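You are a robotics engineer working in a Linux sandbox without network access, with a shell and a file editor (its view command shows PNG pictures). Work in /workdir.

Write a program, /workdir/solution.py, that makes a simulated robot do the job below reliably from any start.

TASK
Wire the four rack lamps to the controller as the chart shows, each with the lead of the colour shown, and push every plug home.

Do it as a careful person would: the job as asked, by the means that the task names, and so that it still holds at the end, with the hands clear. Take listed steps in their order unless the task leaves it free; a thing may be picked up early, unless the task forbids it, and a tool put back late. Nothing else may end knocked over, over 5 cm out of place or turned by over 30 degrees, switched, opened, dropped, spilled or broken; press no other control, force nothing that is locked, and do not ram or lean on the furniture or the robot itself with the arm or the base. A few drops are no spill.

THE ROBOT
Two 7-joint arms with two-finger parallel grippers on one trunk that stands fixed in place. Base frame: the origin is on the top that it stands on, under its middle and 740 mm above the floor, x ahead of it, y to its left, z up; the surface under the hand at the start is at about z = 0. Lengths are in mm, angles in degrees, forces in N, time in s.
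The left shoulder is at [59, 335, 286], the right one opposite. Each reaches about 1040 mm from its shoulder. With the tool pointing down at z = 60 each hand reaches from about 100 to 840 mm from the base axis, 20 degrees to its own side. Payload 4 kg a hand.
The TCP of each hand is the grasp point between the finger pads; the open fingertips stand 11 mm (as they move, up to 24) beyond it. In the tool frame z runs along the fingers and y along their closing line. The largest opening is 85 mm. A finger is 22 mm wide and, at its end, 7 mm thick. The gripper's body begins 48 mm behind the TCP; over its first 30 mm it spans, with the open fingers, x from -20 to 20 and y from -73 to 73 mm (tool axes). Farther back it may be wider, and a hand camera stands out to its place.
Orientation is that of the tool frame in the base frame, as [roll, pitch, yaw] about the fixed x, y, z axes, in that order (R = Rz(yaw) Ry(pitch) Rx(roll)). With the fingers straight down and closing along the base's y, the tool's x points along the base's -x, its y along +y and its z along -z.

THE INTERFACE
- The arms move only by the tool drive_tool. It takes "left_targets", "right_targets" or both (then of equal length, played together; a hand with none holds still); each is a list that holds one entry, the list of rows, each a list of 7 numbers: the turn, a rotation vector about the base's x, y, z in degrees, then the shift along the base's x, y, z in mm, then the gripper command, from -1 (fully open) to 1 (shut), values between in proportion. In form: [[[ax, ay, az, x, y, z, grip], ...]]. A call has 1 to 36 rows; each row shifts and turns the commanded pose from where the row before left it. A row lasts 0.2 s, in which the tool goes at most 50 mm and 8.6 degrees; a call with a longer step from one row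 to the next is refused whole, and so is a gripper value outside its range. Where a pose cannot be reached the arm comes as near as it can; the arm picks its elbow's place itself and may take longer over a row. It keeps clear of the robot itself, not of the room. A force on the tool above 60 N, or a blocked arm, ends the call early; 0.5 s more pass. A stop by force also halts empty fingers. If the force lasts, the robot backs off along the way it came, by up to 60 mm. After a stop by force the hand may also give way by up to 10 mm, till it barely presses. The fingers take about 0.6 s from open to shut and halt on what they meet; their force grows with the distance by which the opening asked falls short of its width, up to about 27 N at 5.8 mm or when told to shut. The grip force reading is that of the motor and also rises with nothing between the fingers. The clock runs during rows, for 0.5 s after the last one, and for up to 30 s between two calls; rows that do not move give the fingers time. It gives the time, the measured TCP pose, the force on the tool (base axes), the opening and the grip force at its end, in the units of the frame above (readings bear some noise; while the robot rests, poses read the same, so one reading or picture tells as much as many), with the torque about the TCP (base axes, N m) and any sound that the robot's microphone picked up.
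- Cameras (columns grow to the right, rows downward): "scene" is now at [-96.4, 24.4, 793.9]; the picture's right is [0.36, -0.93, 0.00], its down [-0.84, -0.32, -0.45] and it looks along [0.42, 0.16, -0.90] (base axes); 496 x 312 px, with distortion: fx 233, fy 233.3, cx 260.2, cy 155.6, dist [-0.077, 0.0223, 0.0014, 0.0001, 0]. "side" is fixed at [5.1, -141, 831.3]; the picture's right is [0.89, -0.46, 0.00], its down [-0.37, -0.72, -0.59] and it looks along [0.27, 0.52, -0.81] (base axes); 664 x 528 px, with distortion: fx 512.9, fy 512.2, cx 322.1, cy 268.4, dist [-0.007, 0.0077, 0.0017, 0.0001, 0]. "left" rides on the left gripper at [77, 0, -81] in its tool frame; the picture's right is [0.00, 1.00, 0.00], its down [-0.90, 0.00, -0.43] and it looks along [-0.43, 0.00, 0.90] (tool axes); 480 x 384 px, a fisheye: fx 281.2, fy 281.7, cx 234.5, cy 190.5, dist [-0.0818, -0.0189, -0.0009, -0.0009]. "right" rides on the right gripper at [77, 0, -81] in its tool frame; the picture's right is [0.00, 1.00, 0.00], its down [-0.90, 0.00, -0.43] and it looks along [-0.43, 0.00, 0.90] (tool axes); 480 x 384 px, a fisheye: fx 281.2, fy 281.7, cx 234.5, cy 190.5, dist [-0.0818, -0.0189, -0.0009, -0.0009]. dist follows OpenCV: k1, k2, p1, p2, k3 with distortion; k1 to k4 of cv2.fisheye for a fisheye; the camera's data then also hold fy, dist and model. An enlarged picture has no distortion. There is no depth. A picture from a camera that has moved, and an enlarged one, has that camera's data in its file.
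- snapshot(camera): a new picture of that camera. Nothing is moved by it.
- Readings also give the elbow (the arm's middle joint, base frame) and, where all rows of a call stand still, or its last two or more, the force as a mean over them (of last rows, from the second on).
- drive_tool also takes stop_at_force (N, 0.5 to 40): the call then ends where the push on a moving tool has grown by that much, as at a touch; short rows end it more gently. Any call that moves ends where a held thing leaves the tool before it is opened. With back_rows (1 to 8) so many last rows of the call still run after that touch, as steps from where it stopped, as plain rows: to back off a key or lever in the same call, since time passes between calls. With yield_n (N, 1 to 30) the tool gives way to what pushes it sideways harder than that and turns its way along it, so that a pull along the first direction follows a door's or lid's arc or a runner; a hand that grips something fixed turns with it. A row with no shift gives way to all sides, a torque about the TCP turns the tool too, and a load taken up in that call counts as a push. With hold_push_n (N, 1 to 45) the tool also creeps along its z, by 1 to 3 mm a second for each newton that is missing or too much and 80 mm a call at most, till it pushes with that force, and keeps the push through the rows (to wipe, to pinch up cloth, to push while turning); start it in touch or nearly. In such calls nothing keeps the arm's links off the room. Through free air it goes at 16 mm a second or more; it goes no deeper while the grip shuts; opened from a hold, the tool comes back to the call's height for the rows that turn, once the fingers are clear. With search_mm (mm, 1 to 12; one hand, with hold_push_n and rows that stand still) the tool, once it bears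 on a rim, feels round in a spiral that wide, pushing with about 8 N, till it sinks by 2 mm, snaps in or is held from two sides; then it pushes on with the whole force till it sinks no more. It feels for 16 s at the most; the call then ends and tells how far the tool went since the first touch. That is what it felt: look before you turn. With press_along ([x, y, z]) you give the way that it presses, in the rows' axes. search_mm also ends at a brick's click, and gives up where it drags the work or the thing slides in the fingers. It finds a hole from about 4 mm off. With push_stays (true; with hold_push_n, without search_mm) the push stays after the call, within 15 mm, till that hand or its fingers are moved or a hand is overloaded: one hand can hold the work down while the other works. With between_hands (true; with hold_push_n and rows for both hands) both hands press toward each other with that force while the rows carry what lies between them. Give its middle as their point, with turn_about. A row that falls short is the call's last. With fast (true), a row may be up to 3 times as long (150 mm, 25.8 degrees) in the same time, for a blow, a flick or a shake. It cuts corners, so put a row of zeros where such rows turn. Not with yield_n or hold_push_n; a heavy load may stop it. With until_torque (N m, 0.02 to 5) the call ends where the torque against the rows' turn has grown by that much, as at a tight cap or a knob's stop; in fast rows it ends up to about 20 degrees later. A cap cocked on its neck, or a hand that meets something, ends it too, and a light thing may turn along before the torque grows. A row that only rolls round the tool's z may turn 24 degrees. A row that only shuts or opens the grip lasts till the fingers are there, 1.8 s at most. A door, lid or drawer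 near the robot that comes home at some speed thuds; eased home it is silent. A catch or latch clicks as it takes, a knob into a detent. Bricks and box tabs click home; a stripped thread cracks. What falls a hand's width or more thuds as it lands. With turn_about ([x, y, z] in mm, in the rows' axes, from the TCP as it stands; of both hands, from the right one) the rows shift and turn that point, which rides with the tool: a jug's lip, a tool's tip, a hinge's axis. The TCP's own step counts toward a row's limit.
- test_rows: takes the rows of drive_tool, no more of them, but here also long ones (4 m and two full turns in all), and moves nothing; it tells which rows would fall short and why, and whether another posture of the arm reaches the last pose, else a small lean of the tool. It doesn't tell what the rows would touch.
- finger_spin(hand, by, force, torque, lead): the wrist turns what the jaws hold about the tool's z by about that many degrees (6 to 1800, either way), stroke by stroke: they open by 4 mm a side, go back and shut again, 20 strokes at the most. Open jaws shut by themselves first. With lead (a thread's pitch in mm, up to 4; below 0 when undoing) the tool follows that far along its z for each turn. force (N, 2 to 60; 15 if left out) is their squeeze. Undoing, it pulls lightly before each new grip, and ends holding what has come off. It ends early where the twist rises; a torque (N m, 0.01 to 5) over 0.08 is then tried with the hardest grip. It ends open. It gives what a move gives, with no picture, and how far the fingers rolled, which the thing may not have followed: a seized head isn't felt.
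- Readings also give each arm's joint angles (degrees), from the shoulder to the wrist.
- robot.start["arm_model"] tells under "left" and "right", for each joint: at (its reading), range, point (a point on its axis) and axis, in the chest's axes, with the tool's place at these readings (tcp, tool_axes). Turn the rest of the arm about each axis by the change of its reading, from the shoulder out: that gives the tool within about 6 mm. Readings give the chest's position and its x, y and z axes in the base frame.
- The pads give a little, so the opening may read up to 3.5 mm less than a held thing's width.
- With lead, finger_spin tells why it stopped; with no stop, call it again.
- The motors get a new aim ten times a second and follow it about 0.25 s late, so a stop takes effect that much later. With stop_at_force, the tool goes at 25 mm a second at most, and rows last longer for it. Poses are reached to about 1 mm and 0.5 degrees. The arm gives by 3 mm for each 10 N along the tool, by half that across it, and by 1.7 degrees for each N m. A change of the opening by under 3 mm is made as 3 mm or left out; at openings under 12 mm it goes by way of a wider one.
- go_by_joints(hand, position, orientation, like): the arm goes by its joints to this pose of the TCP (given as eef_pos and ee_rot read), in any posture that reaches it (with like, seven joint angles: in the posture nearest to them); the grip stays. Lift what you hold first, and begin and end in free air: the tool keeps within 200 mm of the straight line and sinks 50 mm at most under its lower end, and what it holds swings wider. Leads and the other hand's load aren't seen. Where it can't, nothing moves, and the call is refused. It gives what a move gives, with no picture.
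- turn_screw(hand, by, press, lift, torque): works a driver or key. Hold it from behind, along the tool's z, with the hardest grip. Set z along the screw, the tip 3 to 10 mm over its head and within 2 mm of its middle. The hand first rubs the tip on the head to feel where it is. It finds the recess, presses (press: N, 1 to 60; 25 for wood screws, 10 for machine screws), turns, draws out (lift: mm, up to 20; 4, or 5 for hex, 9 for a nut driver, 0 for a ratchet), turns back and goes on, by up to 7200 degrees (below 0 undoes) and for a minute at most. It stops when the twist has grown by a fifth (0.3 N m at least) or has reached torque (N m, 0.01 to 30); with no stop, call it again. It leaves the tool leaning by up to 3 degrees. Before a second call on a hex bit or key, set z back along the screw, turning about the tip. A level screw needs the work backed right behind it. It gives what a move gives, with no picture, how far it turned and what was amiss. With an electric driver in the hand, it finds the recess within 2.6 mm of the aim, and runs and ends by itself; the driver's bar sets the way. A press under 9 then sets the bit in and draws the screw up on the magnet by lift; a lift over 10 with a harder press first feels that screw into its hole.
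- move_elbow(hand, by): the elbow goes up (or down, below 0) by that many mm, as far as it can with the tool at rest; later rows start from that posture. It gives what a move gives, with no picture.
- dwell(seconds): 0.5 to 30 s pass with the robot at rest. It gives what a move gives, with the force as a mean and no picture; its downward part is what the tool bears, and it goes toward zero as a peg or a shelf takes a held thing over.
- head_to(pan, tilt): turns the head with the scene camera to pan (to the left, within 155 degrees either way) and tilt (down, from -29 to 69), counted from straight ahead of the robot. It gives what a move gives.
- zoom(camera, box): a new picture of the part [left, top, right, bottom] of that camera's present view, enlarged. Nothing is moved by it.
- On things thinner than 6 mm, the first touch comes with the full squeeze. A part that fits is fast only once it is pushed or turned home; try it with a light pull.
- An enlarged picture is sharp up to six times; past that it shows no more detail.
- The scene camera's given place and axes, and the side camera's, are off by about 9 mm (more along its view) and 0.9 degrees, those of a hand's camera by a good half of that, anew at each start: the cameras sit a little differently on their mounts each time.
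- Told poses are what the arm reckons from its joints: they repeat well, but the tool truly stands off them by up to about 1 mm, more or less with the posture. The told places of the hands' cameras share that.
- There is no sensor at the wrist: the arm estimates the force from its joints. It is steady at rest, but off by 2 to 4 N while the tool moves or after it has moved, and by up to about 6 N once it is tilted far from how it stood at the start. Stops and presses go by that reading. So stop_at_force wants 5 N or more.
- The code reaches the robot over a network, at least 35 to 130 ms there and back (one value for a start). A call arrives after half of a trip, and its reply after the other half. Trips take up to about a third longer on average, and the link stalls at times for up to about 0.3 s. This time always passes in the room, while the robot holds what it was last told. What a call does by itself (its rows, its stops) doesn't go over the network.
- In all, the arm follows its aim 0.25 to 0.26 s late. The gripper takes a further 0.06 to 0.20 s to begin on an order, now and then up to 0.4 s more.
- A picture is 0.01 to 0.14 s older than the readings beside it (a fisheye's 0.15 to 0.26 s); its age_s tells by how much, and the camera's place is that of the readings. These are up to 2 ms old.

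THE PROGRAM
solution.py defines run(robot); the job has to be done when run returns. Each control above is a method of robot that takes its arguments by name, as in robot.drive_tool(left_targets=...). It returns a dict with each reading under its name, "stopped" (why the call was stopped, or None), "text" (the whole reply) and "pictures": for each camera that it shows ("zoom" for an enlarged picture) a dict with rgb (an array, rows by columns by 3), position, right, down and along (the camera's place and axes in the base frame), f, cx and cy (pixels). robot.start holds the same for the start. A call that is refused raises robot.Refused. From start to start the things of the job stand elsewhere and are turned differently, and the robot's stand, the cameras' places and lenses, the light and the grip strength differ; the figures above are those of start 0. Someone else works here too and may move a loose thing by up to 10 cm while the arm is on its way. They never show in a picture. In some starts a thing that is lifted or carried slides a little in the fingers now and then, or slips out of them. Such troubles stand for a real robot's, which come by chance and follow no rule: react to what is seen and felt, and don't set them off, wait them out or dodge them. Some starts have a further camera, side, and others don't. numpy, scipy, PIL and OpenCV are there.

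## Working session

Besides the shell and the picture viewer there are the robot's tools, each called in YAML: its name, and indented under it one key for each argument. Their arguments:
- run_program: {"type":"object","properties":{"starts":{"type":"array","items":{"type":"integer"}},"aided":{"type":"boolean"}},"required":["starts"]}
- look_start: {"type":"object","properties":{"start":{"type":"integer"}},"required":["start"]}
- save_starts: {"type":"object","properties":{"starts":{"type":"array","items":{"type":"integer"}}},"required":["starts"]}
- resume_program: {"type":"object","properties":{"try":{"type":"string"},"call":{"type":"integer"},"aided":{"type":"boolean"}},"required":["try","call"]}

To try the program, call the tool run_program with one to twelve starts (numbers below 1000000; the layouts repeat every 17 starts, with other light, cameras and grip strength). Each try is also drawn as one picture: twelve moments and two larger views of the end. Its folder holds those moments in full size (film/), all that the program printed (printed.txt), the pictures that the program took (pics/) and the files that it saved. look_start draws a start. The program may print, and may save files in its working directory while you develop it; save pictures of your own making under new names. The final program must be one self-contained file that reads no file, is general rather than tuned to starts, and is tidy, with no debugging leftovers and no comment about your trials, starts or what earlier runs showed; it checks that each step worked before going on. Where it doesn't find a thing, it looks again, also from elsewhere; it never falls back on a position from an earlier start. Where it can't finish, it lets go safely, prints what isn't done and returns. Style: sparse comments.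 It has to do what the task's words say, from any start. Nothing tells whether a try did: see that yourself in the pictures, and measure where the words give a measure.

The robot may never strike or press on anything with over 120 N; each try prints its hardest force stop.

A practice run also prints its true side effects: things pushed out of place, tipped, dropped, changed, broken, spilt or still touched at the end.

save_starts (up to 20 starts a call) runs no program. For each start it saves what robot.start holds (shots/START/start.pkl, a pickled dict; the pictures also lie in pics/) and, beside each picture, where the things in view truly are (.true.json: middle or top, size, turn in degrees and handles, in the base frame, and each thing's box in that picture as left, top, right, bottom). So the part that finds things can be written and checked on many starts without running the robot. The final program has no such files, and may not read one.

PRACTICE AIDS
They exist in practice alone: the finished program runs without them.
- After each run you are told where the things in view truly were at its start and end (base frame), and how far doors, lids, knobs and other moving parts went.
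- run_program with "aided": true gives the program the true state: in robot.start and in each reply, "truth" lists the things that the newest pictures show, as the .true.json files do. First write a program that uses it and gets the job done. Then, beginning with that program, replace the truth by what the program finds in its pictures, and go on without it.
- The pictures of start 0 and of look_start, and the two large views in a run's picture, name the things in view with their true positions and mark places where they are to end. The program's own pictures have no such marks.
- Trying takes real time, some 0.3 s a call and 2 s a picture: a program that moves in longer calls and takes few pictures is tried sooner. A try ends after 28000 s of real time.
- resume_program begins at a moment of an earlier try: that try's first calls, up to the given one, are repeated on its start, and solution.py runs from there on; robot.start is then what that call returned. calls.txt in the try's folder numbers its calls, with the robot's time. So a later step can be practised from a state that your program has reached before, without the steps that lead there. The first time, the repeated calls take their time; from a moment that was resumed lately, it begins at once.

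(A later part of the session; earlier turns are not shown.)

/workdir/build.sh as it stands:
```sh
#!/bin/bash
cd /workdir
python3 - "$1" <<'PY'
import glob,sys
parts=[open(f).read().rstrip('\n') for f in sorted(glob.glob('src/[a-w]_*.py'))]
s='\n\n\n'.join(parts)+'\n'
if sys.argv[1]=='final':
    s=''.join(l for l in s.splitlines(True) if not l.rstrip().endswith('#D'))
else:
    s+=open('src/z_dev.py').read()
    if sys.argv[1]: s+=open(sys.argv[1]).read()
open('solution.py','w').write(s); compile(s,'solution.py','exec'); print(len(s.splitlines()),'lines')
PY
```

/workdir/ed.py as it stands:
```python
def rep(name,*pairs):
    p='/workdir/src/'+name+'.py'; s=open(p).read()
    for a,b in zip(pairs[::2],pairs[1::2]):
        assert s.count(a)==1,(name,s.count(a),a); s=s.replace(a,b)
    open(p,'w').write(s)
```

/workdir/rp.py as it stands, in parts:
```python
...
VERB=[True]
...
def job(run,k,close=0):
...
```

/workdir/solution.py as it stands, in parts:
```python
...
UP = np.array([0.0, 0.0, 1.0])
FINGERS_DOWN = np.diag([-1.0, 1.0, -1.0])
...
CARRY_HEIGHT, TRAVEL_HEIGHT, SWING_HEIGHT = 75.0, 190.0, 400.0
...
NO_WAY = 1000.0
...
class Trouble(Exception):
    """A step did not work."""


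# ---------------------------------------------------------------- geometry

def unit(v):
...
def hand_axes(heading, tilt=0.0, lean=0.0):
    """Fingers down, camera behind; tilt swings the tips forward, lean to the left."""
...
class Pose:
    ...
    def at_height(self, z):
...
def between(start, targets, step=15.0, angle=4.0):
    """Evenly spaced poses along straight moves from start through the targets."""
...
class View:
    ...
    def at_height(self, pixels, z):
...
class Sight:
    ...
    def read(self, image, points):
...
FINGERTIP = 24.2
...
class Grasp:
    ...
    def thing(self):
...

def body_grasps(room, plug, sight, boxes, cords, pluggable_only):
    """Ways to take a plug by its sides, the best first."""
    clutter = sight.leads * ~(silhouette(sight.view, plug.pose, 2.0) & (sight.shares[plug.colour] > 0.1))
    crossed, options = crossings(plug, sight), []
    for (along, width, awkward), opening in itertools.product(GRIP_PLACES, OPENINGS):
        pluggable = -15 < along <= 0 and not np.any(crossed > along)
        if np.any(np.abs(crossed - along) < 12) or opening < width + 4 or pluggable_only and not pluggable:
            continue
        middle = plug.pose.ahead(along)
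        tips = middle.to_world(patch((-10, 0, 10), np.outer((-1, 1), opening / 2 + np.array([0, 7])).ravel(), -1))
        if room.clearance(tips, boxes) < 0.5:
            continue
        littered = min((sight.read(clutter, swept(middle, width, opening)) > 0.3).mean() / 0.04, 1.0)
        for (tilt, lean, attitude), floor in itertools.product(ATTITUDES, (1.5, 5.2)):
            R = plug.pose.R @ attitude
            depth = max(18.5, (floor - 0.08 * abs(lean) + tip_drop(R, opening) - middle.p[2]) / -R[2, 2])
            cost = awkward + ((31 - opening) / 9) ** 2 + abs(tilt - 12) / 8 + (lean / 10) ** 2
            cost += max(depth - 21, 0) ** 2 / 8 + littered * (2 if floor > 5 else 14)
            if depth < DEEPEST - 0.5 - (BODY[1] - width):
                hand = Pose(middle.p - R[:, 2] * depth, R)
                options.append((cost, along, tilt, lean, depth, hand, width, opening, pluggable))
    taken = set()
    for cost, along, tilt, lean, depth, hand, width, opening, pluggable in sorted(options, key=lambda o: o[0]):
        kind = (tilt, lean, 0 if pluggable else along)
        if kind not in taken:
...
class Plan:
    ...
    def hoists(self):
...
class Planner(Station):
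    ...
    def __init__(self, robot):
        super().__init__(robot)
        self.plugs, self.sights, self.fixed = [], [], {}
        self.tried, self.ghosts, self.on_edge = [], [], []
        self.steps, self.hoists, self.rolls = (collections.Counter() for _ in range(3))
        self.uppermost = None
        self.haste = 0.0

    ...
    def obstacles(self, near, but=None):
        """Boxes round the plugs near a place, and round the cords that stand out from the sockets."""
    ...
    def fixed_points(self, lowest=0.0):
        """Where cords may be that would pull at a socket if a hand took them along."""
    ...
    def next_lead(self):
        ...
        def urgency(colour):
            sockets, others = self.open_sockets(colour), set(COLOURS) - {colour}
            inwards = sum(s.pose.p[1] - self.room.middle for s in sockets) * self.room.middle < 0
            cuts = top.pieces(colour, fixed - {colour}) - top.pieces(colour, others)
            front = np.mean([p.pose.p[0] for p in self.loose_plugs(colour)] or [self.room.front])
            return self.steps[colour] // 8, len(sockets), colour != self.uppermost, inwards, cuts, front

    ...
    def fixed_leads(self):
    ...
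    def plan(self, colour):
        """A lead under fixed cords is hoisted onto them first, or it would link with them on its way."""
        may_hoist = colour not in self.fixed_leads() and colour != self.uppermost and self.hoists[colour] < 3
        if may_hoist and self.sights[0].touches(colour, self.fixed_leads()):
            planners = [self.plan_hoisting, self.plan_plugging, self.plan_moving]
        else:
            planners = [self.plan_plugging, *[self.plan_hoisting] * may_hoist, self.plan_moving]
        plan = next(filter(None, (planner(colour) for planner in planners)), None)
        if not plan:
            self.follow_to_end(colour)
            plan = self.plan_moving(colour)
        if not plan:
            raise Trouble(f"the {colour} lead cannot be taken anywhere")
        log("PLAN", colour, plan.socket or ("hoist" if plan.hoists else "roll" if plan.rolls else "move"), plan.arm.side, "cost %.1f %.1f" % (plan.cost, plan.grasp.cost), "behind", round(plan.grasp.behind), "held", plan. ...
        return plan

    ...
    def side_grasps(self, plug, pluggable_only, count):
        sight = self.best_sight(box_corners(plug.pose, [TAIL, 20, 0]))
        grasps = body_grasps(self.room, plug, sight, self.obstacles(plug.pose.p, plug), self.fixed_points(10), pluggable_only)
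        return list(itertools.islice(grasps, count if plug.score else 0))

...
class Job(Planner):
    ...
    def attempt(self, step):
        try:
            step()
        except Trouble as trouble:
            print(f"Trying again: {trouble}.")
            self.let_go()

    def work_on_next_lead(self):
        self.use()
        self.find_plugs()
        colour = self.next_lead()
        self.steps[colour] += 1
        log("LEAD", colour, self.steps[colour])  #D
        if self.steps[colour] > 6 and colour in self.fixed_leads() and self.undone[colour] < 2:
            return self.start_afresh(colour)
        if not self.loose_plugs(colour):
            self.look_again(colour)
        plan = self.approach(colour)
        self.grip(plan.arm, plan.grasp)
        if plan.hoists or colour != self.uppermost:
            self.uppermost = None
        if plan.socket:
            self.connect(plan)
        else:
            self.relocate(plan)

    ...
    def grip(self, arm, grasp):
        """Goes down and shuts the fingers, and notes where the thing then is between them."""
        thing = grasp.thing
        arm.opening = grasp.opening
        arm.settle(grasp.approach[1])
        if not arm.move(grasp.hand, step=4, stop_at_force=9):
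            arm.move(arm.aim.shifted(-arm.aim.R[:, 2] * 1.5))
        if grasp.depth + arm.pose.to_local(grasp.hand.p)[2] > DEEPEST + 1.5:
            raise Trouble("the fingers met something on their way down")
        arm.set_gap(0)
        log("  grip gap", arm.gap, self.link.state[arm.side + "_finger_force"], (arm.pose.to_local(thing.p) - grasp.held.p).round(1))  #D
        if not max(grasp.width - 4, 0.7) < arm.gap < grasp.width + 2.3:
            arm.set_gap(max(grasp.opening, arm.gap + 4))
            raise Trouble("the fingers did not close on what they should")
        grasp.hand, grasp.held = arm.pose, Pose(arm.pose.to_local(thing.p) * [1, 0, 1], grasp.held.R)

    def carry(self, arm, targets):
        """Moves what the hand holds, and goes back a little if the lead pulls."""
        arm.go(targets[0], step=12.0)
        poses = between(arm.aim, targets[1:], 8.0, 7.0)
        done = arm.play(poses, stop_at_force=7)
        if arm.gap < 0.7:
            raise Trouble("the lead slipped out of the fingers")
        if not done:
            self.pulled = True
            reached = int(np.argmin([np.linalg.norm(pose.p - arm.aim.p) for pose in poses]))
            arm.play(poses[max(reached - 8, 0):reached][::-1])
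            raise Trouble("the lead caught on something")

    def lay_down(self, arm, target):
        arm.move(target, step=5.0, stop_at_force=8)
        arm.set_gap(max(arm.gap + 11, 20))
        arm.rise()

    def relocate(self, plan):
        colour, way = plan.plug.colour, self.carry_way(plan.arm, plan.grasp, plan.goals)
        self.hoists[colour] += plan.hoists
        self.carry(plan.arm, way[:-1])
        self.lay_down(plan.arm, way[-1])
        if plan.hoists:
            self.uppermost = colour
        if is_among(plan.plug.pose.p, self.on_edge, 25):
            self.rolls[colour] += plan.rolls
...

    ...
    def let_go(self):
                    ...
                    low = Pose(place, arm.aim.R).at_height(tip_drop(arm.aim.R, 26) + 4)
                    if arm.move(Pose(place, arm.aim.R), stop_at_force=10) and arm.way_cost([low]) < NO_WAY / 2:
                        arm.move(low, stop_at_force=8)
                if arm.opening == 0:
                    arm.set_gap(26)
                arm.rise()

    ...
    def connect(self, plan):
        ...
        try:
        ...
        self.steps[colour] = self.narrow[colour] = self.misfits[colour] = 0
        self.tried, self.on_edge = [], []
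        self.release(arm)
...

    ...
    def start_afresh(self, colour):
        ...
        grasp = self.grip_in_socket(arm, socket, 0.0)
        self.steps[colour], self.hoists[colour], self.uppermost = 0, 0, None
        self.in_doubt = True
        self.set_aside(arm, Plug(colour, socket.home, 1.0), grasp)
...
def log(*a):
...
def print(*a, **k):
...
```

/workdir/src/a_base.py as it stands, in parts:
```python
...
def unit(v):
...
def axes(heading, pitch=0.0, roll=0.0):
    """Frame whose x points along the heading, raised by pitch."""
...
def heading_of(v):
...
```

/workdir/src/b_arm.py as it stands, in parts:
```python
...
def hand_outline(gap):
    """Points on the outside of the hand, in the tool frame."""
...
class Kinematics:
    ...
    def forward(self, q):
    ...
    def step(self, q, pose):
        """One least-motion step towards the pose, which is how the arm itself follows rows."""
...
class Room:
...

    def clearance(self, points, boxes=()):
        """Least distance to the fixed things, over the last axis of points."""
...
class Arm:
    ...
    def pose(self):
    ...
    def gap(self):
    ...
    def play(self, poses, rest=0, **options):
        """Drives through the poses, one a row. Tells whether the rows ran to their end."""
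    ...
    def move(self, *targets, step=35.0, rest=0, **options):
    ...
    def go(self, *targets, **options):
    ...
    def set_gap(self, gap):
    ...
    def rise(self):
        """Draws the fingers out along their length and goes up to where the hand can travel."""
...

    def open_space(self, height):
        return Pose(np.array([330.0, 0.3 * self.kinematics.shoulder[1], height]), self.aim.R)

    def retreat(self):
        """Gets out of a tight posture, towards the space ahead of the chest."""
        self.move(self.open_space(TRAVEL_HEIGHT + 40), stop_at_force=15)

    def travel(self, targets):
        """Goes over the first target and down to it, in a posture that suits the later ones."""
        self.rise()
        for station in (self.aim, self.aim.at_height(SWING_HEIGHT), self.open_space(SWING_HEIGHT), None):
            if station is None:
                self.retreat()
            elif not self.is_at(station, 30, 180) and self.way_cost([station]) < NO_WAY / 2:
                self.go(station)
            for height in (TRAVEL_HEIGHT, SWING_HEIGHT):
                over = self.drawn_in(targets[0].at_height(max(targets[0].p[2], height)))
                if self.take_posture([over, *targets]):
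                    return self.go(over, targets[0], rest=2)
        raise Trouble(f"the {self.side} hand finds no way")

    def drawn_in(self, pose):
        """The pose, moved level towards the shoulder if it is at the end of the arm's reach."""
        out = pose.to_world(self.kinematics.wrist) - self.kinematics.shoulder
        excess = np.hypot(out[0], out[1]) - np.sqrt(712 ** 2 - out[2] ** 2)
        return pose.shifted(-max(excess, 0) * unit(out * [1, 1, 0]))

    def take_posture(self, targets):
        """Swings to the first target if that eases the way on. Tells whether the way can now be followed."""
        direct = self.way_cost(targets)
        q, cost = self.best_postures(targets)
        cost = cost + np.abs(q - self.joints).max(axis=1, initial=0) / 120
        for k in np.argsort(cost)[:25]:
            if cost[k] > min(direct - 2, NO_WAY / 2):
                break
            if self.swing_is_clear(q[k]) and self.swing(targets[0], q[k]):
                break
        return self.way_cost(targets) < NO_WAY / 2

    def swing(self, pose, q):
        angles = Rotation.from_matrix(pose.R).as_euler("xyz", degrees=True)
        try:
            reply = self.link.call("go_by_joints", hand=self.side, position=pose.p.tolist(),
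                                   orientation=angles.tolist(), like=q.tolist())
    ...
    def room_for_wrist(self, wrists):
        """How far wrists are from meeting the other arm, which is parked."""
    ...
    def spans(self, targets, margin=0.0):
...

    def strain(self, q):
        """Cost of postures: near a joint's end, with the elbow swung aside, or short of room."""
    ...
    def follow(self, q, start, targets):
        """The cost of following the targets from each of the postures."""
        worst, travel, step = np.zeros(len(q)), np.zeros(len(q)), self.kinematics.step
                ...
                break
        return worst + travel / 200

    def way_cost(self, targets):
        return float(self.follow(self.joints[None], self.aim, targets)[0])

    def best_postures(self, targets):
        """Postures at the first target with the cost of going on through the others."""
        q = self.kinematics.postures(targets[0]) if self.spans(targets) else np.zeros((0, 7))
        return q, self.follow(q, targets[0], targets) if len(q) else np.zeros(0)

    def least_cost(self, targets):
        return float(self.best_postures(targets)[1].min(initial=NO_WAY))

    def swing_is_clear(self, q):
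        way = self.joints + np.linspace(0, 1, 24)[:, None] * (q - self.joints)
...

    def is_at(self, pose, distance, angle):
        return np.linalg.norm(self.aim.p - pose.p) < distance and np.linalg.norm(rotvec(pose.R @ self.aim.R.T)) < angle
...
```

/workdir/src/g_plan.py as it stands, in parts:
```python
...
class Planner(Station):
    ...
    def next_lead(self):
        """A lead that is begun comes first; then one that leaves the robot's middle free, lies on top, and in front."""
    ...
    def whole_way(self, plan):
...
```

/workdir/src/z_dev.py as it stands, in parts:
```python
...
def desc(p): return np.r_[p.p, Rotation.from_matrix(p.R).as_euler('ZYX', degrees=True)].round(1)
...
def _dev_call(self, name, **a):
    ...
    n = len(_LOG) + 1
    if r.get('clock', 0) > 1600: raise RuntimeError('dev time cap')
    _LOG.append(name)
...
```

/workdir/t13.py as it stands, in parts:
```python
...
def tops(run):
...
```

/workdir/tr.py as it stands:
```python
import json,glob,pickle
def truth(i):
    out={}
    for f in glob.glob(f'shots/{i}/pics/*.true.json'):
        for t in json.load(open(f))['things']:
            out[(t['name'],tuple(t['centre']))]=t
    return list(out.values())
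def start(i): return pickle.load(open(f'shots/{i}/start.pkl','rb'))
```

```bash
cd /workdir && python3 - <<'E'
from ed import rep
s=open('src/b_arm.py').read()
a=s.index('    def retreat(self):'); b=s.index('    def drawn_in(')
s=s[:a]+'''    def retreat(self):
        """Gets out of a tight posture, towards the space ahead of the chest."""
        self.move(self.open_space(SWING_HEIGHT), stop_at_force=15)

    def travel(self, targets):
        """Goes over the first target and down to it, in a posture that suits the later ones."""
        self.rise()
        for _ in range(5):
            stations, posture, way = self.best_route(targets)
            if not way:
                self.retreat()
            elif posture is None:
                return self.go(*stations, *way, targets[0], rest=2)
            elif stations:
                self.go(*stations)
            elif self.swing(way[0], posture) and self.way_cost(way + targets) < NO_WAY / 2:
                return self.go(*way, targets[0], rest=2)
            else:
                self.retreat()
        raise Trouble(f"the {self.side} hand finds no way")

    def best_route(self, targets):
        """Stations to go to first, the posture to swing into from there (or None), and the way on to the targets."""
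        low, high = (self.drawn_in(targets[0].at_height(max(targets[0].p[2], z))) for z in (TRAVEL_HEIGHT, SWING_HEIGHT))
        middle = self.open_space(SWING_HEIGHT)
        ways = [[low], [high], [Pose(middle.p, low.R), low]]
        postures = functools.cache(lambda k: self.best_postures(ways[k] + targets))
        best, limit = ([], None, []), NO_WAY / 2
        for (j, stations), (k, way) in itertools.product(enumerate([[], [self.aim.at_height(SWING_HEIGHT)], [middle]]), enumerate(ways)):
            detour = 1.5 * (j + k)
            if limit < detour + 2:
                continue
            cost = detour + self.way_cost(stations + way + targets)
            if cost < limit:
                best, limit = (stations, None, way), cost
            reach, (start,) = self.follow(self.joints[None], self.aim, stations)
            if reach[0] < NO_WAY / 2 and limit > detour + 3:
                q, costs = postures(k)
                costs = costs + detour + 2 + np.abs(q - start).max(axis=1, initial=0) / 120
                for n in np.argsort(costs)[:25]:
                    if costs[n] < limit and self.swing_is_clear(start, q[n]):
                        best, limit = (stations, q[n], way), costs[n]
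        log("  route", self.side, len(best[0]), best[1] is not None, [round(p.p[2]) for p in best[2]], round(limit, 1))  #D
        return best

'''+s[b:]
a=s.index('    def take_posture('); b=s.index('    def swing(self')
s=s[:a]+s[b:]
a=s.index('    def swing_is_clear('); b=s.index('    def is_at(')
s=s[:a]+'''    def swing_is_clear(self, start, end):
        """A swing that would stray far from the straight line takes an unknown way, so it needs room all round."""
        p, R, joints, _ = self.kinematics.forward(np.linspace(start, end, 24))
        ends, elbow = p[[0, -1]], joints[:, 3]
        stray = np.linalg.norm(p[:, None] - np.linspace(*ends, 24), axis=2).min(axis=1)
        direct = stray.max() < 170 and p[:, 2].min() > ends[:, 2].min() - 40
        roomy = np.all((ends > [150, -300, SWING_HEIGHT - 15]) & (ends < [self.room.front, self.room.left_bound - 210, 600]))
        points = np.einsum("nij,kj->nki", R, hand_outline(self.opening)) + p[:, None]
        low = min(points[0, :, 2].min(), points[-1, :, 2].min(), 150.0) - 25
        clear = self.room.clearance(points)
        return ((direct or roomy) and points[..., 2].min() > low and clear.min() > min(clear[0], clear[-1], 40.0) - 10
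                and elbow[:, 1].max() < max(self.room.left_bound - 70, elbow[0, 1] + 5) and elbow[:, 2].min() > 400)

'''+s[b:]
open('src/b_arm.py','w').write(s)
rep('b_arm','''        """The cost of following the targets from each of the postures."""''','''        """For each of the postures, the cost of following the targets and the posture at their end."""''',
'return worst + travel / 200','return worst + travel / 200, q',
'self.aim, targets)[0])','self.aim, targets)[0][0])',
'self.follow(q, targets[0], targets) if','self.follow(q, targets[0], targets)[0] if')
rep('h_job','''        arm.go(targets[0], step=12.0)
        poses = between(arm.aim, targets[1:], 8.0, 7.0)
        done = arm.play(poses, stop_at_force=7)
''','''        poses = between(targets[0], targets[1:], 8.0, 7.0)
        done = arm.move(targets[0], step=12.0) and arm.play(poses, stop_at_force=7)
''','''        arm.set_gap(max(arm.gap + 11, 20))
        arm.rise()
''','''        self.leave(arm)

    def leave(self, arm):
        """Opens the hand upright and wide, since a springy cord stays on a slanting finger or in a narrow gap."""
        heading, lean, tilt = Rotation.from_matrix(arm.aim.R @ FINGERS_DOWN).as_euler("ZXY", degrees=True)
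        if abs(lean) > 30:
            arm.set_gap(20)
            R = hand_axes(heading, -tilt)
            arm.move(Pose(arm.aim.p + FINGERTIP * (arm.aim.R - R)[:, 2] + 6 * UP, R), stop_at_force=12)
        arm.set_gap(44)
        arm.rise()
''','''                    if arm.move(Pose(place, arm.aim.R), stop_at_force=10) and arm.way_cost([low]) < NO_WAY / 2:
                        arm.move(low, stop_at_force=8)
                if arm.opening == 0:
                    arm.set_gap(26)
''','''                    if arm.move(Pose(place, arm.aim.R), stop_at_force=10) and arm.way_cost([low]) < NO_WAY / 2:
                        self.lay_down(arm, low)
                if arm.opening == 0:
                    arm.set_gap(31)
''','''        if plan.hoists or colour != self.uppermost:
            self.uppermost = None
''','''        self.laid_out = self.laid_out and colour == self.latest and not plan.hoists
        self.latest = colour
''','''        if plan.hoists:
            self.uppermost = colour
''','''        self.laid_out |= plan.hoists
''','''        self.steps[colour], self.hoists[colour], self.uppermost = 0, 0, None
''','''        self.steps[colour], self.hoists[colour], self.laid_out = 0, 0, False
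''','''            arm.set_gap(max(grasp.opening, arm.gap + 4))
''','''            if arm.gap > grasp.width:
                self.askew.append(thing.p)
            arm.set_gap(max(grasp.opening, arm.gap + 4))
''','self.tried, self.on_edge = [], []','self.tried, self.on_edge, self.askew = [], [], []',
'''        except Trouble as trouble:
            print(f"Trying again: {trouble}.")
''','''        except SETBACKS as trouble:
            log(__import__("traceback").format_exc()) if not isinstance(trouble, Trouble) else None  #D
            print(f"Trying again: {trouble}.")
''','''    except Trouble as trouble:
        print(f"The job is not done''','''    except SETBACKS as trouble:
        log(__import__("traceback").format_exc())  #D
        print(f"The job is not done''')
rep('a_base','''    """A step did not work."""
''','''    """A step did not work."""


SETBACKS = (Trouble, ValueError, IndexError, cv2.error)  # an odd picture can also upset a fit
''')
rep('g_plan','self.tried, self.ghosts, self.on_edge = [], [], []','self.tried, self.ghosts, self.on_edge, self.askew = [], [], [], []',
'        self.uppermost = None\n','        self.latest, self.laid_out = None, False\n',
'colour != self.uppermost, inwards','colour != self.latest, inwards',
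'''        may_hoist = colour not in self.fixed_leads() and colour != self.uppermost and self.hoists[colour] < 3
''','''        on_top = self.laid_out and colour == self.latest
        may_hoist = colour not in self.fixed_leads() and not on_top and self.hoists[colour] < 3
''','''        grasps = body_grasps(self.room, plug, sight, self.obstacles(plug.pose.p, plug), self.fixed_points(10), pluggable_only)
''','''        misgrips = sum(np.linalg.norm(plug.pose.p - place) < 25 for place in self.askew)
        grasps = body_grasps(self.room, plug, sight, self.obstacles(plug.pose.p, plug), self.fixed_points(10),
                             pluggable_only, (0, 25, -25)[misgrips % 3])
''')
rep('f_grasp','''cords, pluggable_only):
    """Ways to take a plug by its sides, the best first."""''','''cords, pluggable_only, slant):
    """Ways to take a plug by its sides, the best first. A slant suits a plug that its cord holds on a corner."""''',
'(lean / 10) ** 2','((lean - slant) / 10) ** 2')
E
grep -n "uppermost" src/*.py *.py | grep -v solution.py | head; cat rp.py; ./build.sh
```

```text
e1.py:40:'''        self.uppermost = None
e1.py:42:''','''        self.uppermost = None
"""offline Job at the k-th top view of a run"""
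import lib,re,time
from lib import *
lib.log=lambda *a: print(*a) if VERB[0] else None; lib.desc=desc
VERB=[True]
from tr import start
import t13
def job(run,k,close=0):
    s=int(run.split('start')[1])%17; L=open(f'runs/{run}/log.txt').read().split('\n')
    T,yc=t13.tops(run); ns=T[k][0]; D=[load(f'runs/{run}/p{n:03d}.pkl') for n in ns]
    class R: Refused=Exception
    R.start=start(s); J=Job(R); J.find_row()
    sv=[l for l in L if l.startswith('SURVEY')][0]; S=re.findall(r"\('(\w)', ([\d.]+), (-?[\d.]+), ([\d.]+)\)",sv); P=np.array([x[1:] for x in S],float)
    for b,p in zip(J.boxes,(P[0],P[1],P[2:6].mean(0),P[6],P[7])): b.pose=Pose(p,np.eye(3))
    for so,x in zip(J.sockets,S): so.colour={c[0]:c for c in COLOURS}[x[0]]
    J.fill_room(0.); J.bench=dict(D[0]['bench']); J.link.state.update(D[0]['state']); J.working=[]
    for a in J.arms: a.aim=a.pose
    after=[]; n=0
    for l in L:
        m=re.match(r'\s+#(\d+) (\w+) (\w+)',l)
        if m: n=int(m[1])
        if n<ns[0] and l.startswith('  check'):
            for so in J.sockets:
                if str(so) in l: so.plugged=float(l.split(']')[1].split()[0])>.35
        if m and n>ns[-1] and m[2]=='zoom' and m[3]!='scene': after.append((n,m[3]))
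    it=itertools.cycle([View(d['picture'],d['err']) for d in D]); J.head.look=lambda *a: next(it)
    J.head.picture=D[0]['picture']; J.head.mount_error=D[0]['err']; J.find_plugs(); J.after=after; J.run=run
    return J
def closer(J,i=0):
    n,side=J.after[i]; d=load(f'runs/{J.run}/p{n:03d}.pkl'); J.link.state.update(d['state']); J.bench.update(d['bench'])
    arm=[a for a in J.arms if a.side==side][0]; arm.aim=arm.pose; J.working=[arm]; arm.look=lambda *a: View(d['picture'],d['err'])
    return arm
2098 lines
```

```bash
cd /workdir && cat > t37.py <<'E'
from rp import *
import sys
VERB[0]=False
for run in sys.argv[1:]:
    T,_=t13.tops(run)
    for k in range(0,len(T),2):
        try:
            J=job(run,k); c=J.next_lead(); plan=J.plan(c)
        except Exception as e: print(run,k,'ERR',e); continue
        arm=plan.arm; arm.opening=plan.grasp.opening; way=J.whole_way(plan); t=time.time()
        VERB[0]=True; st,q,w=arm.best_route(way); VERB[0]=False
        print(run,k,c,'least %.1f'%arm.least_cost(way),'t %.1f'%(time.time()-t))
E
timeout 550 python3 t37.py 016_start15 016_start9 016_start11 2>&1 | paste - - | cut -c1-150
```

```text
  route left 0 True [400] 6.0	016_start15 0 red least 0.8 t 0.5
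  route right 0 True [190] 4.8	016_start15 2 blue least 2.2 t 0.6
  route right 0 False [190] 1.6	016_start15 4 blue least 0.3 t 0.1
  route left 0 False [190] 2.3	016_start15 6 green least 1.6 t 0.2
  route right 0 False [190] 2.3	016_start15 8 yellow least 1.1 t 0.2
  route right 0 True [190] 8.0	016_start15 10 yellow least 4.2 t 0.9
  route right 0 False [190] 1.8	016_start15 12 yellow least 1.1 t 0.1
  route left 0 False [190] 3.6	016_start15 14 green least 3.2 t 0.4
  route left 1 True [400] 10.9	016_start15 16 green least 2.6 t 1.2
  route left 0 False [] 500.0	016_start15 18 green least 2.6 t 1.0
  route right 0 True [190] 4.5	016_start15 20 green least 1.4 t 0.2
  route right 0 True [190] 4.4	016_start15 22 green least 1.4 t 0.2
  route left 0 False [190] 4.0	016_start15 24 green least 3.5 t 0.5
016_start15 26 ERR the green lead cannot be taken anywhere	016_start15 28 ERR the green lead cannot be taken anywhere
016_start15 30 ERR the green lead cannot be taken anywhere	  route right 0 False [190] 1.9
016_start15 32 green least 1.5 t 0.2	  route left 0 False [190] 3.6
016_start15 34 green least 3.2 t 0.5	  route left 0 False [190] 3.6
016_start15 36 green least 3.2 t 0.4	  route left 0 True [190] 3.7
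016_start9 0 blue least 1.0 t 0.3	  route left 0 True [190] 4.3
016_start9 2 blue least 0.3 t 0.2	  route right 0 True [190] 4.1
016_start9 4 red least 1.1 t 0.5	  route right 0 False [190] 2.4
016_start9 6 red least 0.7 t 0.1	  route left 0 False [190] 5.5
016_start9 8 yellow least 5.1 t 0.9	  route left 0 True [190] 3.7
016_start9 10 green least 1.0 t 0.3	  route left 0 False [190] 1.3
016_start9 12 green least 1.0 t 0.1	  route right 0 False [190] 1.0
016_start9 14 green least 0.4 t 0.1	  route left 0 False [190] 2.3
016_start9 16 yellow least 1.7 t 0.2	  route right 0 False [190] 4.5
016_start9 18 yellow least 1.5 t 0.3	  route left 1 True [400] 9.4
016_start11 0 red least 1.0 t 1.3	  route left 0 True [190] 4.8
016_start11 2 blue least 2.0 t 0.4	  route left 0 True [190] 9.1
016_start11 4 yellow least 5.4 t 1.0	  route right 0 False [190] 2.6
016_start11 6 yellow least 0.7 t 0.1	  route right 0 True [190] 5.9
016_start11 8 green least 2.4 t 0.7	  route left 0 False [190] 1.0
016_start11 10 green least 0.5 t 0.1	
```

```bash
cd /workdir && cat > t38.py <<'E'
from rp import *
VERB[0]=False
J=job('016_start15',18); c=J.next_lead(); plan=J.plan(c); arm=plan.arm; way=J.whole_way(plan)
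print(arm.joints, desc(arm.aim), desc(way[0]), arm.kinematics.limits.T)
low, high = (arm.drawn_in(way[0].at_height(z)) for z in (190,400)); middle=arm.open_space(400)
for st in ([], [middle]):
    r,(q0,)=arm.follow(arm.joints[None],arm.aim,st); print('reach',r,q0.round())
    for w in ([low],[high],[Pose(middle.p,low.R),low]):
        q,cs=arm.best_postures(w+way); o=np.argsort(cs)[:25]
        print('  ',len(q),(cs<500).sum(),cs[o[:3]],sum(arm.swing_is_clear(q0,q[n]) for n in o if cs[n]<500), q[o[0]].round() if len(q) else '')
        if len(q):
            p,R,j,_=arm.kinematics.forward(np.linspace(q0,q[o[0]],24)); print('     ',p.min(0).round(),p.max(0).round(),j[:,3].min(0).round(),j[:,3].max(0).round())
E
python3 t38.py
```

```text
[   1.3   13.6   21.1   76.3   -5.    91.  -130.6] [ 460.3  430.   389.9  149.9    0.1 -179.9] [ 213.28 -233.76   91.76   44.     12.    180.  ] [[-175. -126. -175.    2. -175. -117. -175.]
 [ 175.  126.  175.  145.  175.  117.  175.]]
reach [0.] [   1.   14.   21.   76.   -5.   91. -131.]
   103 9 [2.74 2.84 2.86] 0 [  42.   53.  -61.   72. -143.  -70.   39.]
      [ 213. -290.  190.] [685. 430. 473.] [161. 116. 545.] [314. 333. 694.]
   92 7 [2.82 2.88 2.9 ] 0 [  52.   46.  -64.   37. -145. -103.   46.]
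      [ 213. -278.  390.] [717. 430. 713.] [161. 102. 584.] [262. 333. 694.]
   95 3 [4.6  4.81 4.82] 0 [ -25.   28.  -89.   82. -163.  -94.   74.]
      [330.  94. 387.] [778. 430. 615.] [161. 333. 661.] [229. 420. 694.]
reach [1007.74] [  28.    3.    4.   87.   -0.   90. -174.]
   103 9 [2.74 2.84 2.86] 0 [  42.   53.  -61.   72. -143.  -70.   39.]
      [ 213. -361.  190.] [461. 188. 508.] [ 81. 116. 545.] [314. 325. 706.]
   92 7 [2.82 2.88 2.9 ] 7 [  52.   46.  -64.   37. -145. -103.   46.]
      [ 213. -329.  397.] [510. 188. 745.] [ 81. 102. 584.] [251. 325. 706.]
   95 3 [4.6  4.81 4.82] 3 [ -25.   28.  -89.   82. -163.  -94.   74.]
      [ 330. -141.  391.] [654. 188. 633.] [ 81. 318. 661.] [229. 420. 706.]
```

```bash
cd /workdir && python3 - <<'E'
from ed import rep
rep('b_arm','''    def open_space(self, height):
        return Pose(np.array([330.0, 0.3 * self.kinematics.shoulder[1], height]), self.aim.R)
''','''    def open_space(self):
        """High ahead of the chest, with the hand turned along with the arm."""
        shoulder = self.kinematics.shoulder
        place = np.array([330.0, 0.3 * shoulder[1], SWING_HEIGHT])
        return Pose(place, axes(heading_of(place - shoulder) - heading_of(self.aim.p - shoulder)) @ self.aim.R)
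''','''        """Gets out of a tight posture, towards the space ahead of the chest."""
        self.move(self.open_space(SWING_HEIGHT), stop_at_force=15)''','''        """Gets out of a tight posture."""
        self.move(self.open_space(), stop_at_force=15)''','middle = self.open_space(SWING_HEIGHT)','middle = self.open_space()')
E
./build.sh; sed -i 's/open_space(400)/open_space()/' t38.py; python3 t38.py | tail -7; timeout 400 python3 t37.py 016_start3 016_start13 016_start16 016_start7 2>&1 | grep route | sort | awk '{print $2,$3,$4,$5,$6,$7}' | tr '\n' ';'
```

```text
2101 lines
reach [0.18] [  34.    6.   -6.   84.    0.   91. -136.]
   103 9 [2.74 2.84 2.86] 0 [  42.   53.  -61.   72. -143.  -70.   39.]
      [ 213. -395.  190.] [413. 101. 525.] [ 97. 116. 545.] [314. 311. 705.]
   92 7 [2.82 2.88 2.9 ] 7 [  52.   46.  -64.   37. -145. -103.   46.]
      [ 213. -370.  400.] [469. 101. 756.] [ 97. 102. 584.] [251. 311. 705.]
   95 3 [4.6  4.81 4.82] 3 [ -25.   28.  -89.   82. -163.  -94.   74.]
      [ 330. -214.  392.] [626. 101. 650.] [ 97. 308. 661.] [229. 420. 705.]
left 0 False [190] 0.8 ;left 0 False [190] 0.9 ;left 0 False [190] 1.4 ;left 0 False [190] 1.7 ;left 0 False [190] 3.9 ;left 0 False [190] 4.3 ;left 0 False [190] 4.4 ;left 0 False [] 500.0 ;left 0 False [] 500.0 ;left 0 True [190] 3.7 ;left 0 True [190] 3.9 ;left 0 True [190] 4.0 ;left 0 True [190] 4.6 ;left 0 True [190] 4.6 ;left 0 True [190] 4.6 ;left 0 True [190] 7.5 ;left 0 True [190] 9.1 ;right 0 False [190] 0.9 ;right 0 False [190] 1.5 ;right 0 False [190] 1.8 ;right 0 False [190] 1.9 ;right 0 False [190] 2.0 ;right 0 False [190] 2.3 ;right 0 False [190] 2.3 ;right 0 False [190] 2.4 ;right 0 False [190] 3.2 ;right 0 False [190] 3.2 ;right 0 False [190] 3.4 ;right 0 False [190] 3.5 ;right 0 False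 [190] 4.5 ;right 0 False [190] 4.6 ;right 0 False [190] 4.7 ;right 0 False [190] 4.7 ;right 0 False [190] 5.4 ;right 0 False [400] 4.5 ;right 0 True [190] 3.4 ;right 0 True [190] 4.6 ;right 0 True [190] 6.0 ;right 0 True [190] 6.0 ;
```

```bash
cd /workdir && timeout 400 python3 t37.py 016_start3 016_start13 016_start16 016_start7 2>&1 | grep -A1 '\[\] 500' | grep 016 > /tmp/bad.txt; cat /tmp/bad.txt; sed -i "s/J=job('016_start15',18)/import sys; J=job(sys.argv[1],int(sys.argv[2]))/" t38.py; while read r k rest; do python3 t38.py $r $k; done < /tmp/bad.txt
```

```text
016_start3 0 blue least 1.2 t 1.0
016_start7 8 green least 5.7 t 0.9
[-152.3  -25.4 -106.9   74.4  155.5  -97.    40.4] [ 459.7  429.8  389.9 -179.9    0.1 -180. ] [ 287.55   35.48   91.54 -124.      6.    180.  ] [[-175. -126. -175.    2. -175. -117. -175.]
 [ 175.  126.  175.  145.  175.  117.  175.]]
reach [0.] [-152.  -25. -107.   74.  156.  -97.   40.]
   108 30 [1.26 1.27 1.27] 0 [ 38.  20. -25. 108.  16.  58.  53.]
      [288.  15. 190.] [640. 430. 710.] [ 35. 207. 663.] [218. 352. 707.]
   91 27 [1.48 1.56 1.64] 0 [ 34.  11. -29.  78.  11.  94.  62.]
      [288.  35. 390.] [650. 430. 873.] [ 23. 200. 663.] [218. 339. 707.]
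   97 19 [1.43 1.45 1.58] 0 [ 26.   7. -22.  83.   9.  92.  76.]
      [330. 100. 390.] [656. 430. 862.] [ 18. 197. 663.] [218. 337. 707.]
reach [1005.92] [-102.   -9. -108.   86.  171.  -91.   29.]
   108 30 [1.26 1.27 1.27] 0 [ 38.  20. -25. 108.  16.  58.  53.]
      [288. -75. 190.] [561. 210. 616.] [ 40. 247. 681.] [178. 357. 707.]
   91 27 [1.48 1.56 1.64] 25 [ 34.  11. -29.  78.  11.  94.  62.]
      [288. -62. 397.] [602. 210. 787.] [ 35. 255. 699.] [129. 344. 707.]
   97 19 [1.43 1.45 1.58] 19 [ 26.   7. -22.  83.   9.  92.  76.]
      [330. -35. 397.] [623. 210. 773.] [ 33. 255. 700.] [108. 340. 707.]
[ -59.7   36.2  -89.6   74.6 -143.2 -101.7   99.2] [459.3 430.  389.6  59.9   0.3 179.5] [297.57 352.75  90.13  16.    15.   180.  ] [[-175. -126. -175.    2. -175. -117. -175.]
 [ 175.  126.  175.  145.  175.  117.  175.]]
reach [0.] [ -60.   36.  -90.   75. -143. -102.   99.]
   97 32 [5.78 5.79 5.79] 0 [-24.  12. -18. 120.   1.  63. -11.]
      [298. 244. 189.] [751. 504. 464.] [139. 371. 629.] [184. 546. 697.]
   64 31 [5.98 5.98 5.98] 0 [-37.   1. -29.  90.  -1. 103.  -9.]
      [298. 189. 389.] [762. 499. 666.] [ 62. 339. 629.] [173. 546. 707.]
   87 37 [6.01 6.01 6.01] 0 [ -0.  17. -43.  76.  -1.  99. -59.]
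      [330. -97. 389.] [783. 437. 701.] [173. 337. 629.] [214. 546. 690.]
reach [1022.81] [ -59.   35.  -91.   77. -144. -101.  100.]
   97 32 [5.78 5.79 5.79] 0 [-24.  12. -18. 120.   1.  63. -11.]
      [298. 237. 189.] [745. 479. 460.] [139. 371. 633.] [182. 541. 697.]
   64 31 [5.98 5.98 5.98] 0 [-37.   1. -29.  90.  -1. 103.  -9.]
      [298. 180. 390.] [758. 471. 661.] [ 62. 339. 633.] [171. 541. 707.]
   87 37 [6.01 6.01 6.01] 0 [ -0.  17. -43.  76.  -1.  99. -59.]
      [ 330. -101.  390.] [773. 411. 698.] [171. 337. 633.] [211. 541. 690.]
```

```bash
cd /workdir && cat > t39.py <<'E'
from rp import *
VERB[0]=False
import sys; J=job(sys.argv[1],int(sys.argv[2])); arm=J.arms[0]; print(J.room.left_bound, J.room.middle)
q=arm.joints[None]; step=arm.kinematics.step
for pose in between(arm.aim,[arm.open_space()],25.,6.):
    q,miss=step(step(step(q,pose)[0],pose)[0],pose); j=arm.kinematics.forward(q)[2][0]
    print(q[0].round(),miss.round(1),j[3].round(),j[5].round(),arm.strain(q).round(1))
E
python3 t39.py 016_start7 8; python3 t39.py 016_start3 0
```

```text
570.0 5.700000000000003
[ -59.   35.  -91.   77. -144. -101.  100.] [0.] [171. 541. 633.] [449. 411. 700.] [1022.8]
[ -59.   34.  -93.   79. -145. -101.  100.] [0.] [170. 535. 637.] [441. 389. 700.] [1020.6]
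[ -58.   34.  -95.   81. -146. -100.  100.] [0.] [170. 529. 640.] [432. 367. 701.] [1018.4]
[ -57.   33.  -96.   82. -147. -100.  100.] [0.] [171. 523. 643.] [424. 345. 702.] [1016.2]
[ -55.   32.  -98.   83. -148.  -99.  100.] [0.] [174. 516. 646.] [415. 323. 703.] [1014.]
[ -53.   31.  -99.   84. -149.  -99.  101.] [0.] [177. 509. 649.] [407. 301. 703.] [1011.8]
[ -51.   31.  -99.   85. -150.  -99.  101.] [0.] [182. 501. 651.] [399. 279. 704.] [1009.6]
[ -48.   30. -100.   86. -150.  -98.  101.] [0.] [187. 492. 653.] [390. 257. 705.] [1007.5]
[ -45.   29. -100.   86. -151.  -98.  101.] [0.] [193. 482. 655.] [382. 235. 705.] [5.5]
[ -42.   29. -100.   86. -152.  -98.  101.] [0.] [200. 471. 657.] [373. 213. 706.] [3.8]
[ -38.   28.  -99.   86. -152.  -98.  101.] [0.] [207. 459. 659.] [365. 191. 707.] [2.3]
[ -33.   28.  -98.   85. -152.  -98.  102.] [0.] [215. 446. 660.] [356. 169. 707.] [1.4]
[ -28.   28.  -97.   84. -152.  -98.  102.] [0.] [223. 432. 660.] [348. 147. 708.] [1.1]
[ -23.   28.  -96.   83. -152.  -98.  102.] [0.] [232. 417. 660.] [340. 125. 709.] [1.1]
[ -18.   28.  -94.   82. -152.  -98.  102.] [0.] [241. 400. 660.] [331. 103. 709.] [1.1]
619.4 54.5
[-147.  -23. -106.   77.  158.  -96.   40.] [0.] [197. 225. 670.] [451. 408. 700.] [1.]
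[-141.  -21. -106.   79.  159.  -95.   40.] [0.] [175. 221. 676.] [442. 386. 701.] [1.3]
[-136.  -19. -105.   80.  161.  -94.   39.] [0.] [154. 220. 681.] [433. 364. 701.] [1.7]
[-130.  -17. -105.   82.  163.  -93.   38.] [0.] [135. 222. 686.] [425. 342. 702.] [2.2]
[-125.  -15. -105.   83.  165.  -93.   37.] [0.] [116. 226. 690.] [416. 320. 703.] [2.8]
[-119.  -14. -105.   84.  167.  -92.   35.] [0.] [100. 231. 693.] [407. 298. 703.] [3.5]
[-114.  -12. -105.   85.  168.  -92.   33.] [0.] [ 87. 238. 696.] [399. 276. 704.] [4.1]
[-109.  -11. -106.   85.  169.  -91.   32.] [0.] [ 76. 245. 698.] [390. 254. 705.] [4.8]
[-105.  -10. -107.   86.  170.  -91.   30.] [0.] [ 68. 251. 699.] [381. 232. 705.] [5.3]
[-102.   -9. -108.   86.  171.  -91.   29.] [0.] [ 61. 255. 700.] [373. 210. 706.] [1005.7]
[ -99.   -9. -110.   86.  171.  -91.   29.] [0.] [ 57. 256. 701.] [364. 189. 707.] [1005.8]
[ -96.   -9. -111.   85.  171.  -91.   28.] [0.] [ 54. 256. 700.] [355. 167. 707.] [1005.8]
[ -94.  -10. -113.   84.  171.  -92.   28.] [0.] [ 52. 252. 700.] [347. 145. 708.] [5.6]
[ -93.  -10. -114.   84.  170.  -92.   29.] [0.] [ 50. 247. 699.] [338. 123. 709.] [5.2]
[ -91.  -12. -116.   82.  170.  -92.   29.] [0.] [ 48. 240. 697.] [330. 101. 709.] [4.8]
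```

```bash
cd /workdir && python3 - <<'E'
from ed import rep
s=open('src/b_arm.py').read()
a=s.index('    def strain(self, q):'); b=s.index('    def least_cost(')
s=s[:a]+'''    def margins(self, q):
        """How far postures are from the joints' ends and from things round the arm, and how far the elbow is aside."""
        low, high = self.kinematics.limits.T
        margin = np.minimum(q - low, high - q)
        margin[:, 3] = np.minimum(2.5 * (high[3] - q[:, 3]), q[:, 3] - 12)
        joints = self.kinematics.forward(q)[2]
        shoulder, elbow, wrist = self.kinematics.shoulder, joints[:, 3], joints[:, 5]
        pole = np.hypot(np.maximum(elbow[:, 0], 0), elbow[:, 1])
        room = np.stack([elbow[:, 2] - 400, self.room.left_bound - 70 - elbow[:, 1], elbow[:, 1] + 600,
                         elbow[:, 0] + 40, pole - 130, self.room_for_wrist(wrist)], axis=1) / 3
        return np.hstack([margin, room]), (unit(np.cross(wrist - shoulder, UP)) * (elbow - shoulder)).sum(axis=1)

    def follow(self, q, start, targets, least=4.0):
        """For each of the postures, the strain of following the targets and the posture at their end."""
        worst, travel, step = np.zeros(len(q)), np.zeros(len(q)), self.kinematics.step
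        for pose in between(start, targets, 25.0, 6.0):
            before = q
            q, miss = step(step(step(q, pose)[0], pose)[0], pose)
            swing, (margin, aside) = np.abs(q - before).max(axis=1), self.margins(q)
            strain = (np.clip(22 - margin, 0, 18) ** 2).sum(axis=1) / 60 + (aside / 170) ** 2 + np.maximum(swing - 9, 0)
            worst = np.maximum(worst, strain + NO_WAY * ((margin < least).any(axis=1) | (miss > 1)))
            travel += swing
            if worst.min() > NO_WAY / 2:
                break
        return worst + travel / 200, q

    def foresee(self, targets):
        """The strain of going on from here and the posture at the end. A posture that is tight may only ease."""
        q = self.joints[None]
        cost, end = self.follow(q, self.aim, targets, np.minimum(self.margins(q)[0] - 0.3, 4.0))
        return float(cost[0]), end[0]

    def way_cost(self, targets):
        return self.foresee(targets)[0]

    def best_postures(self, targets):
        """Postures at the first target with the cost of going on through the others."""
        q = self.kinematics.postures(targets[0]) if self.spans(targets) else np.zeros((0, 7))
        return q, self.follow(q, targets[0], targets)[0] if len(q) else np.zeros(0)

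'''+s[b:]
a=s.index('    def best_route('); b=s.index('    def drawn_in(')
s=s[:a]+'''    def best_route(self, targets):
        """Stations to go to first, the posture to swing into from there (or None), and the way on to the targets."""
        low, high = (self.drawn_in(targets[0].at_height(max(targets[0].p[2], z))) for z in (TRAVEL_HEIGHT, SWING_HEIGHT))
        middle, raised = self.open_space(), self.aim.at_height(SWING_HEIGHT)
        starts = [[], [raised], [Pose(np.clip(raised.p, *self.room.airspace(10)), raised.R)], [middle]]
        ways = [[low], [high], [Pose(middle.p, low.R), low]]
        postures = functools.cache(lambda k: self.best_postures(ways[k] + targets))
        best, limit = ([], None, []), NO_WAY / 2
        for (j, stations), (k, way) in itertools.product(enumerate(starts), enumerate(ways)):
            detour = (0, 1.5, 2, 2.5)[j] + 1.5 * k
            if limit < detour + 2:
                continue
            cost = detour + self.way_cost(stations + way + targets)
            if cost < limit:
                best, limit = (stations, None, way), cost
            cost, start = self.foresee(stations)
            if cost < NO_WAY / 2 and limit > detour + 3:
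                q, costs = postures(k)
                costs = costs + detour + 2 + np.abs(q - start).max(axis=1, initial=0) / 120
                for n in np.argsort(costs)[:25]:
                    if costs[n] < limit and self.swing_is_clear(start, q[n]):
                        best, limit = (stations, q[n], way), costs[n]
        log("  route", self.side, [p.p.round() for p in best[0]], best[1] is not None, [round(p.p[2]) for p in best[2]], round(limit, 1))  #D
        return best

'''+s[b:]
open('src/b_arm.py','w').write(s)
rep('b_arm','''        roomy = np.all((ends > [150, -300, SWING_HEIGHT - 15]) & (ends < [self.room.front, self.room.left_bound - 210, 600]))
''','''        roomy = np.all(np.clip(ends, *self.room.airspace(0)) == ends)
''','''    def clearance(self, points, boxes=()):''','''    def airspace(self, margin):
        """Corners of the space in which a hand can swing freely."""
        return np.array([200, -300, SWING_HEIGHT - 15]) + margin, np.array([400, self.left_bound - 210, 600]) - margin

    def clearance(self, points, boxes=()):''')
E
grep -n "strain(" src/*.py; ./build.sh;  timeout 500 python3 t37.py 016_start3 016_start15 016_start7 016_start14 2>&1 | grep route | sed 's/array//; s/route//' | sort |  tr '\n' ';'
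```

```text
2111 lines
   left [([390., 350., 400.])] True [190] 5.9;   left [([390., 350., 400.])] True [400] 13.2;   left [([390., 350., 400.])] True [400] 9.9;   left [([390., 350., 400.])] True [400] 9.9;   left [([390., 399., 400.])] True [400] 8.5;   left [] False [190] 1.7;   left [] False [190] 2.0;   left [] False [190] 2.3;   left [] False [190] 3.6;   left [] False [190] 3.6;   left [] False [190] 3.6;   left [] False [190] 3.9;   left [] False [190] 4.0;   left [] True [190] 3.7;   left [] True [190] 3.9;   left [] True [190] 4.6;   left [] True [190] 4.6;   left [] True [190] 7.2;   left [] True [190] 7.5;   left [] True [190] 9.0;   left [] True [190] 9.1;   left [] True [400] 11.3;   right [] False [190] 1.5;   right [] False [190] 1.6;   right [] False [190] 1.8;   right [] False [190] 1.9;   right [] False [190] 1.9;   right [] False [190] 2.3;   right [] False [190] 2.3;   right [] False [190] 2.3;   right [] False [190] 2.4;   right [] False [190] 2.5;   right [] False [190] 3.2;   right [] False [190] 3.4;   right [] False [190] 3.5;   right [] False [190] 4.5;   right [] False [190] 4.6;   right [] False [190] 4.7;   right [] False [190] 4.7;   right [] False [190] 5.4;   right [] True [190] 4.4;   right [] True [190] 4.5;   right [] True [190] 4.6;   right [] True [190] 4.8;   right [] True [190] 8.0;
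```

```bash
cd /workdir && sed -i 's/> 1600: raise RuntimeError/> 2400: raise RuntimeError/' src/z_dev.py && ./build.sh && rm -rf old/src_018 && cp -r src old/src_018
```

```text
2111 lines
```

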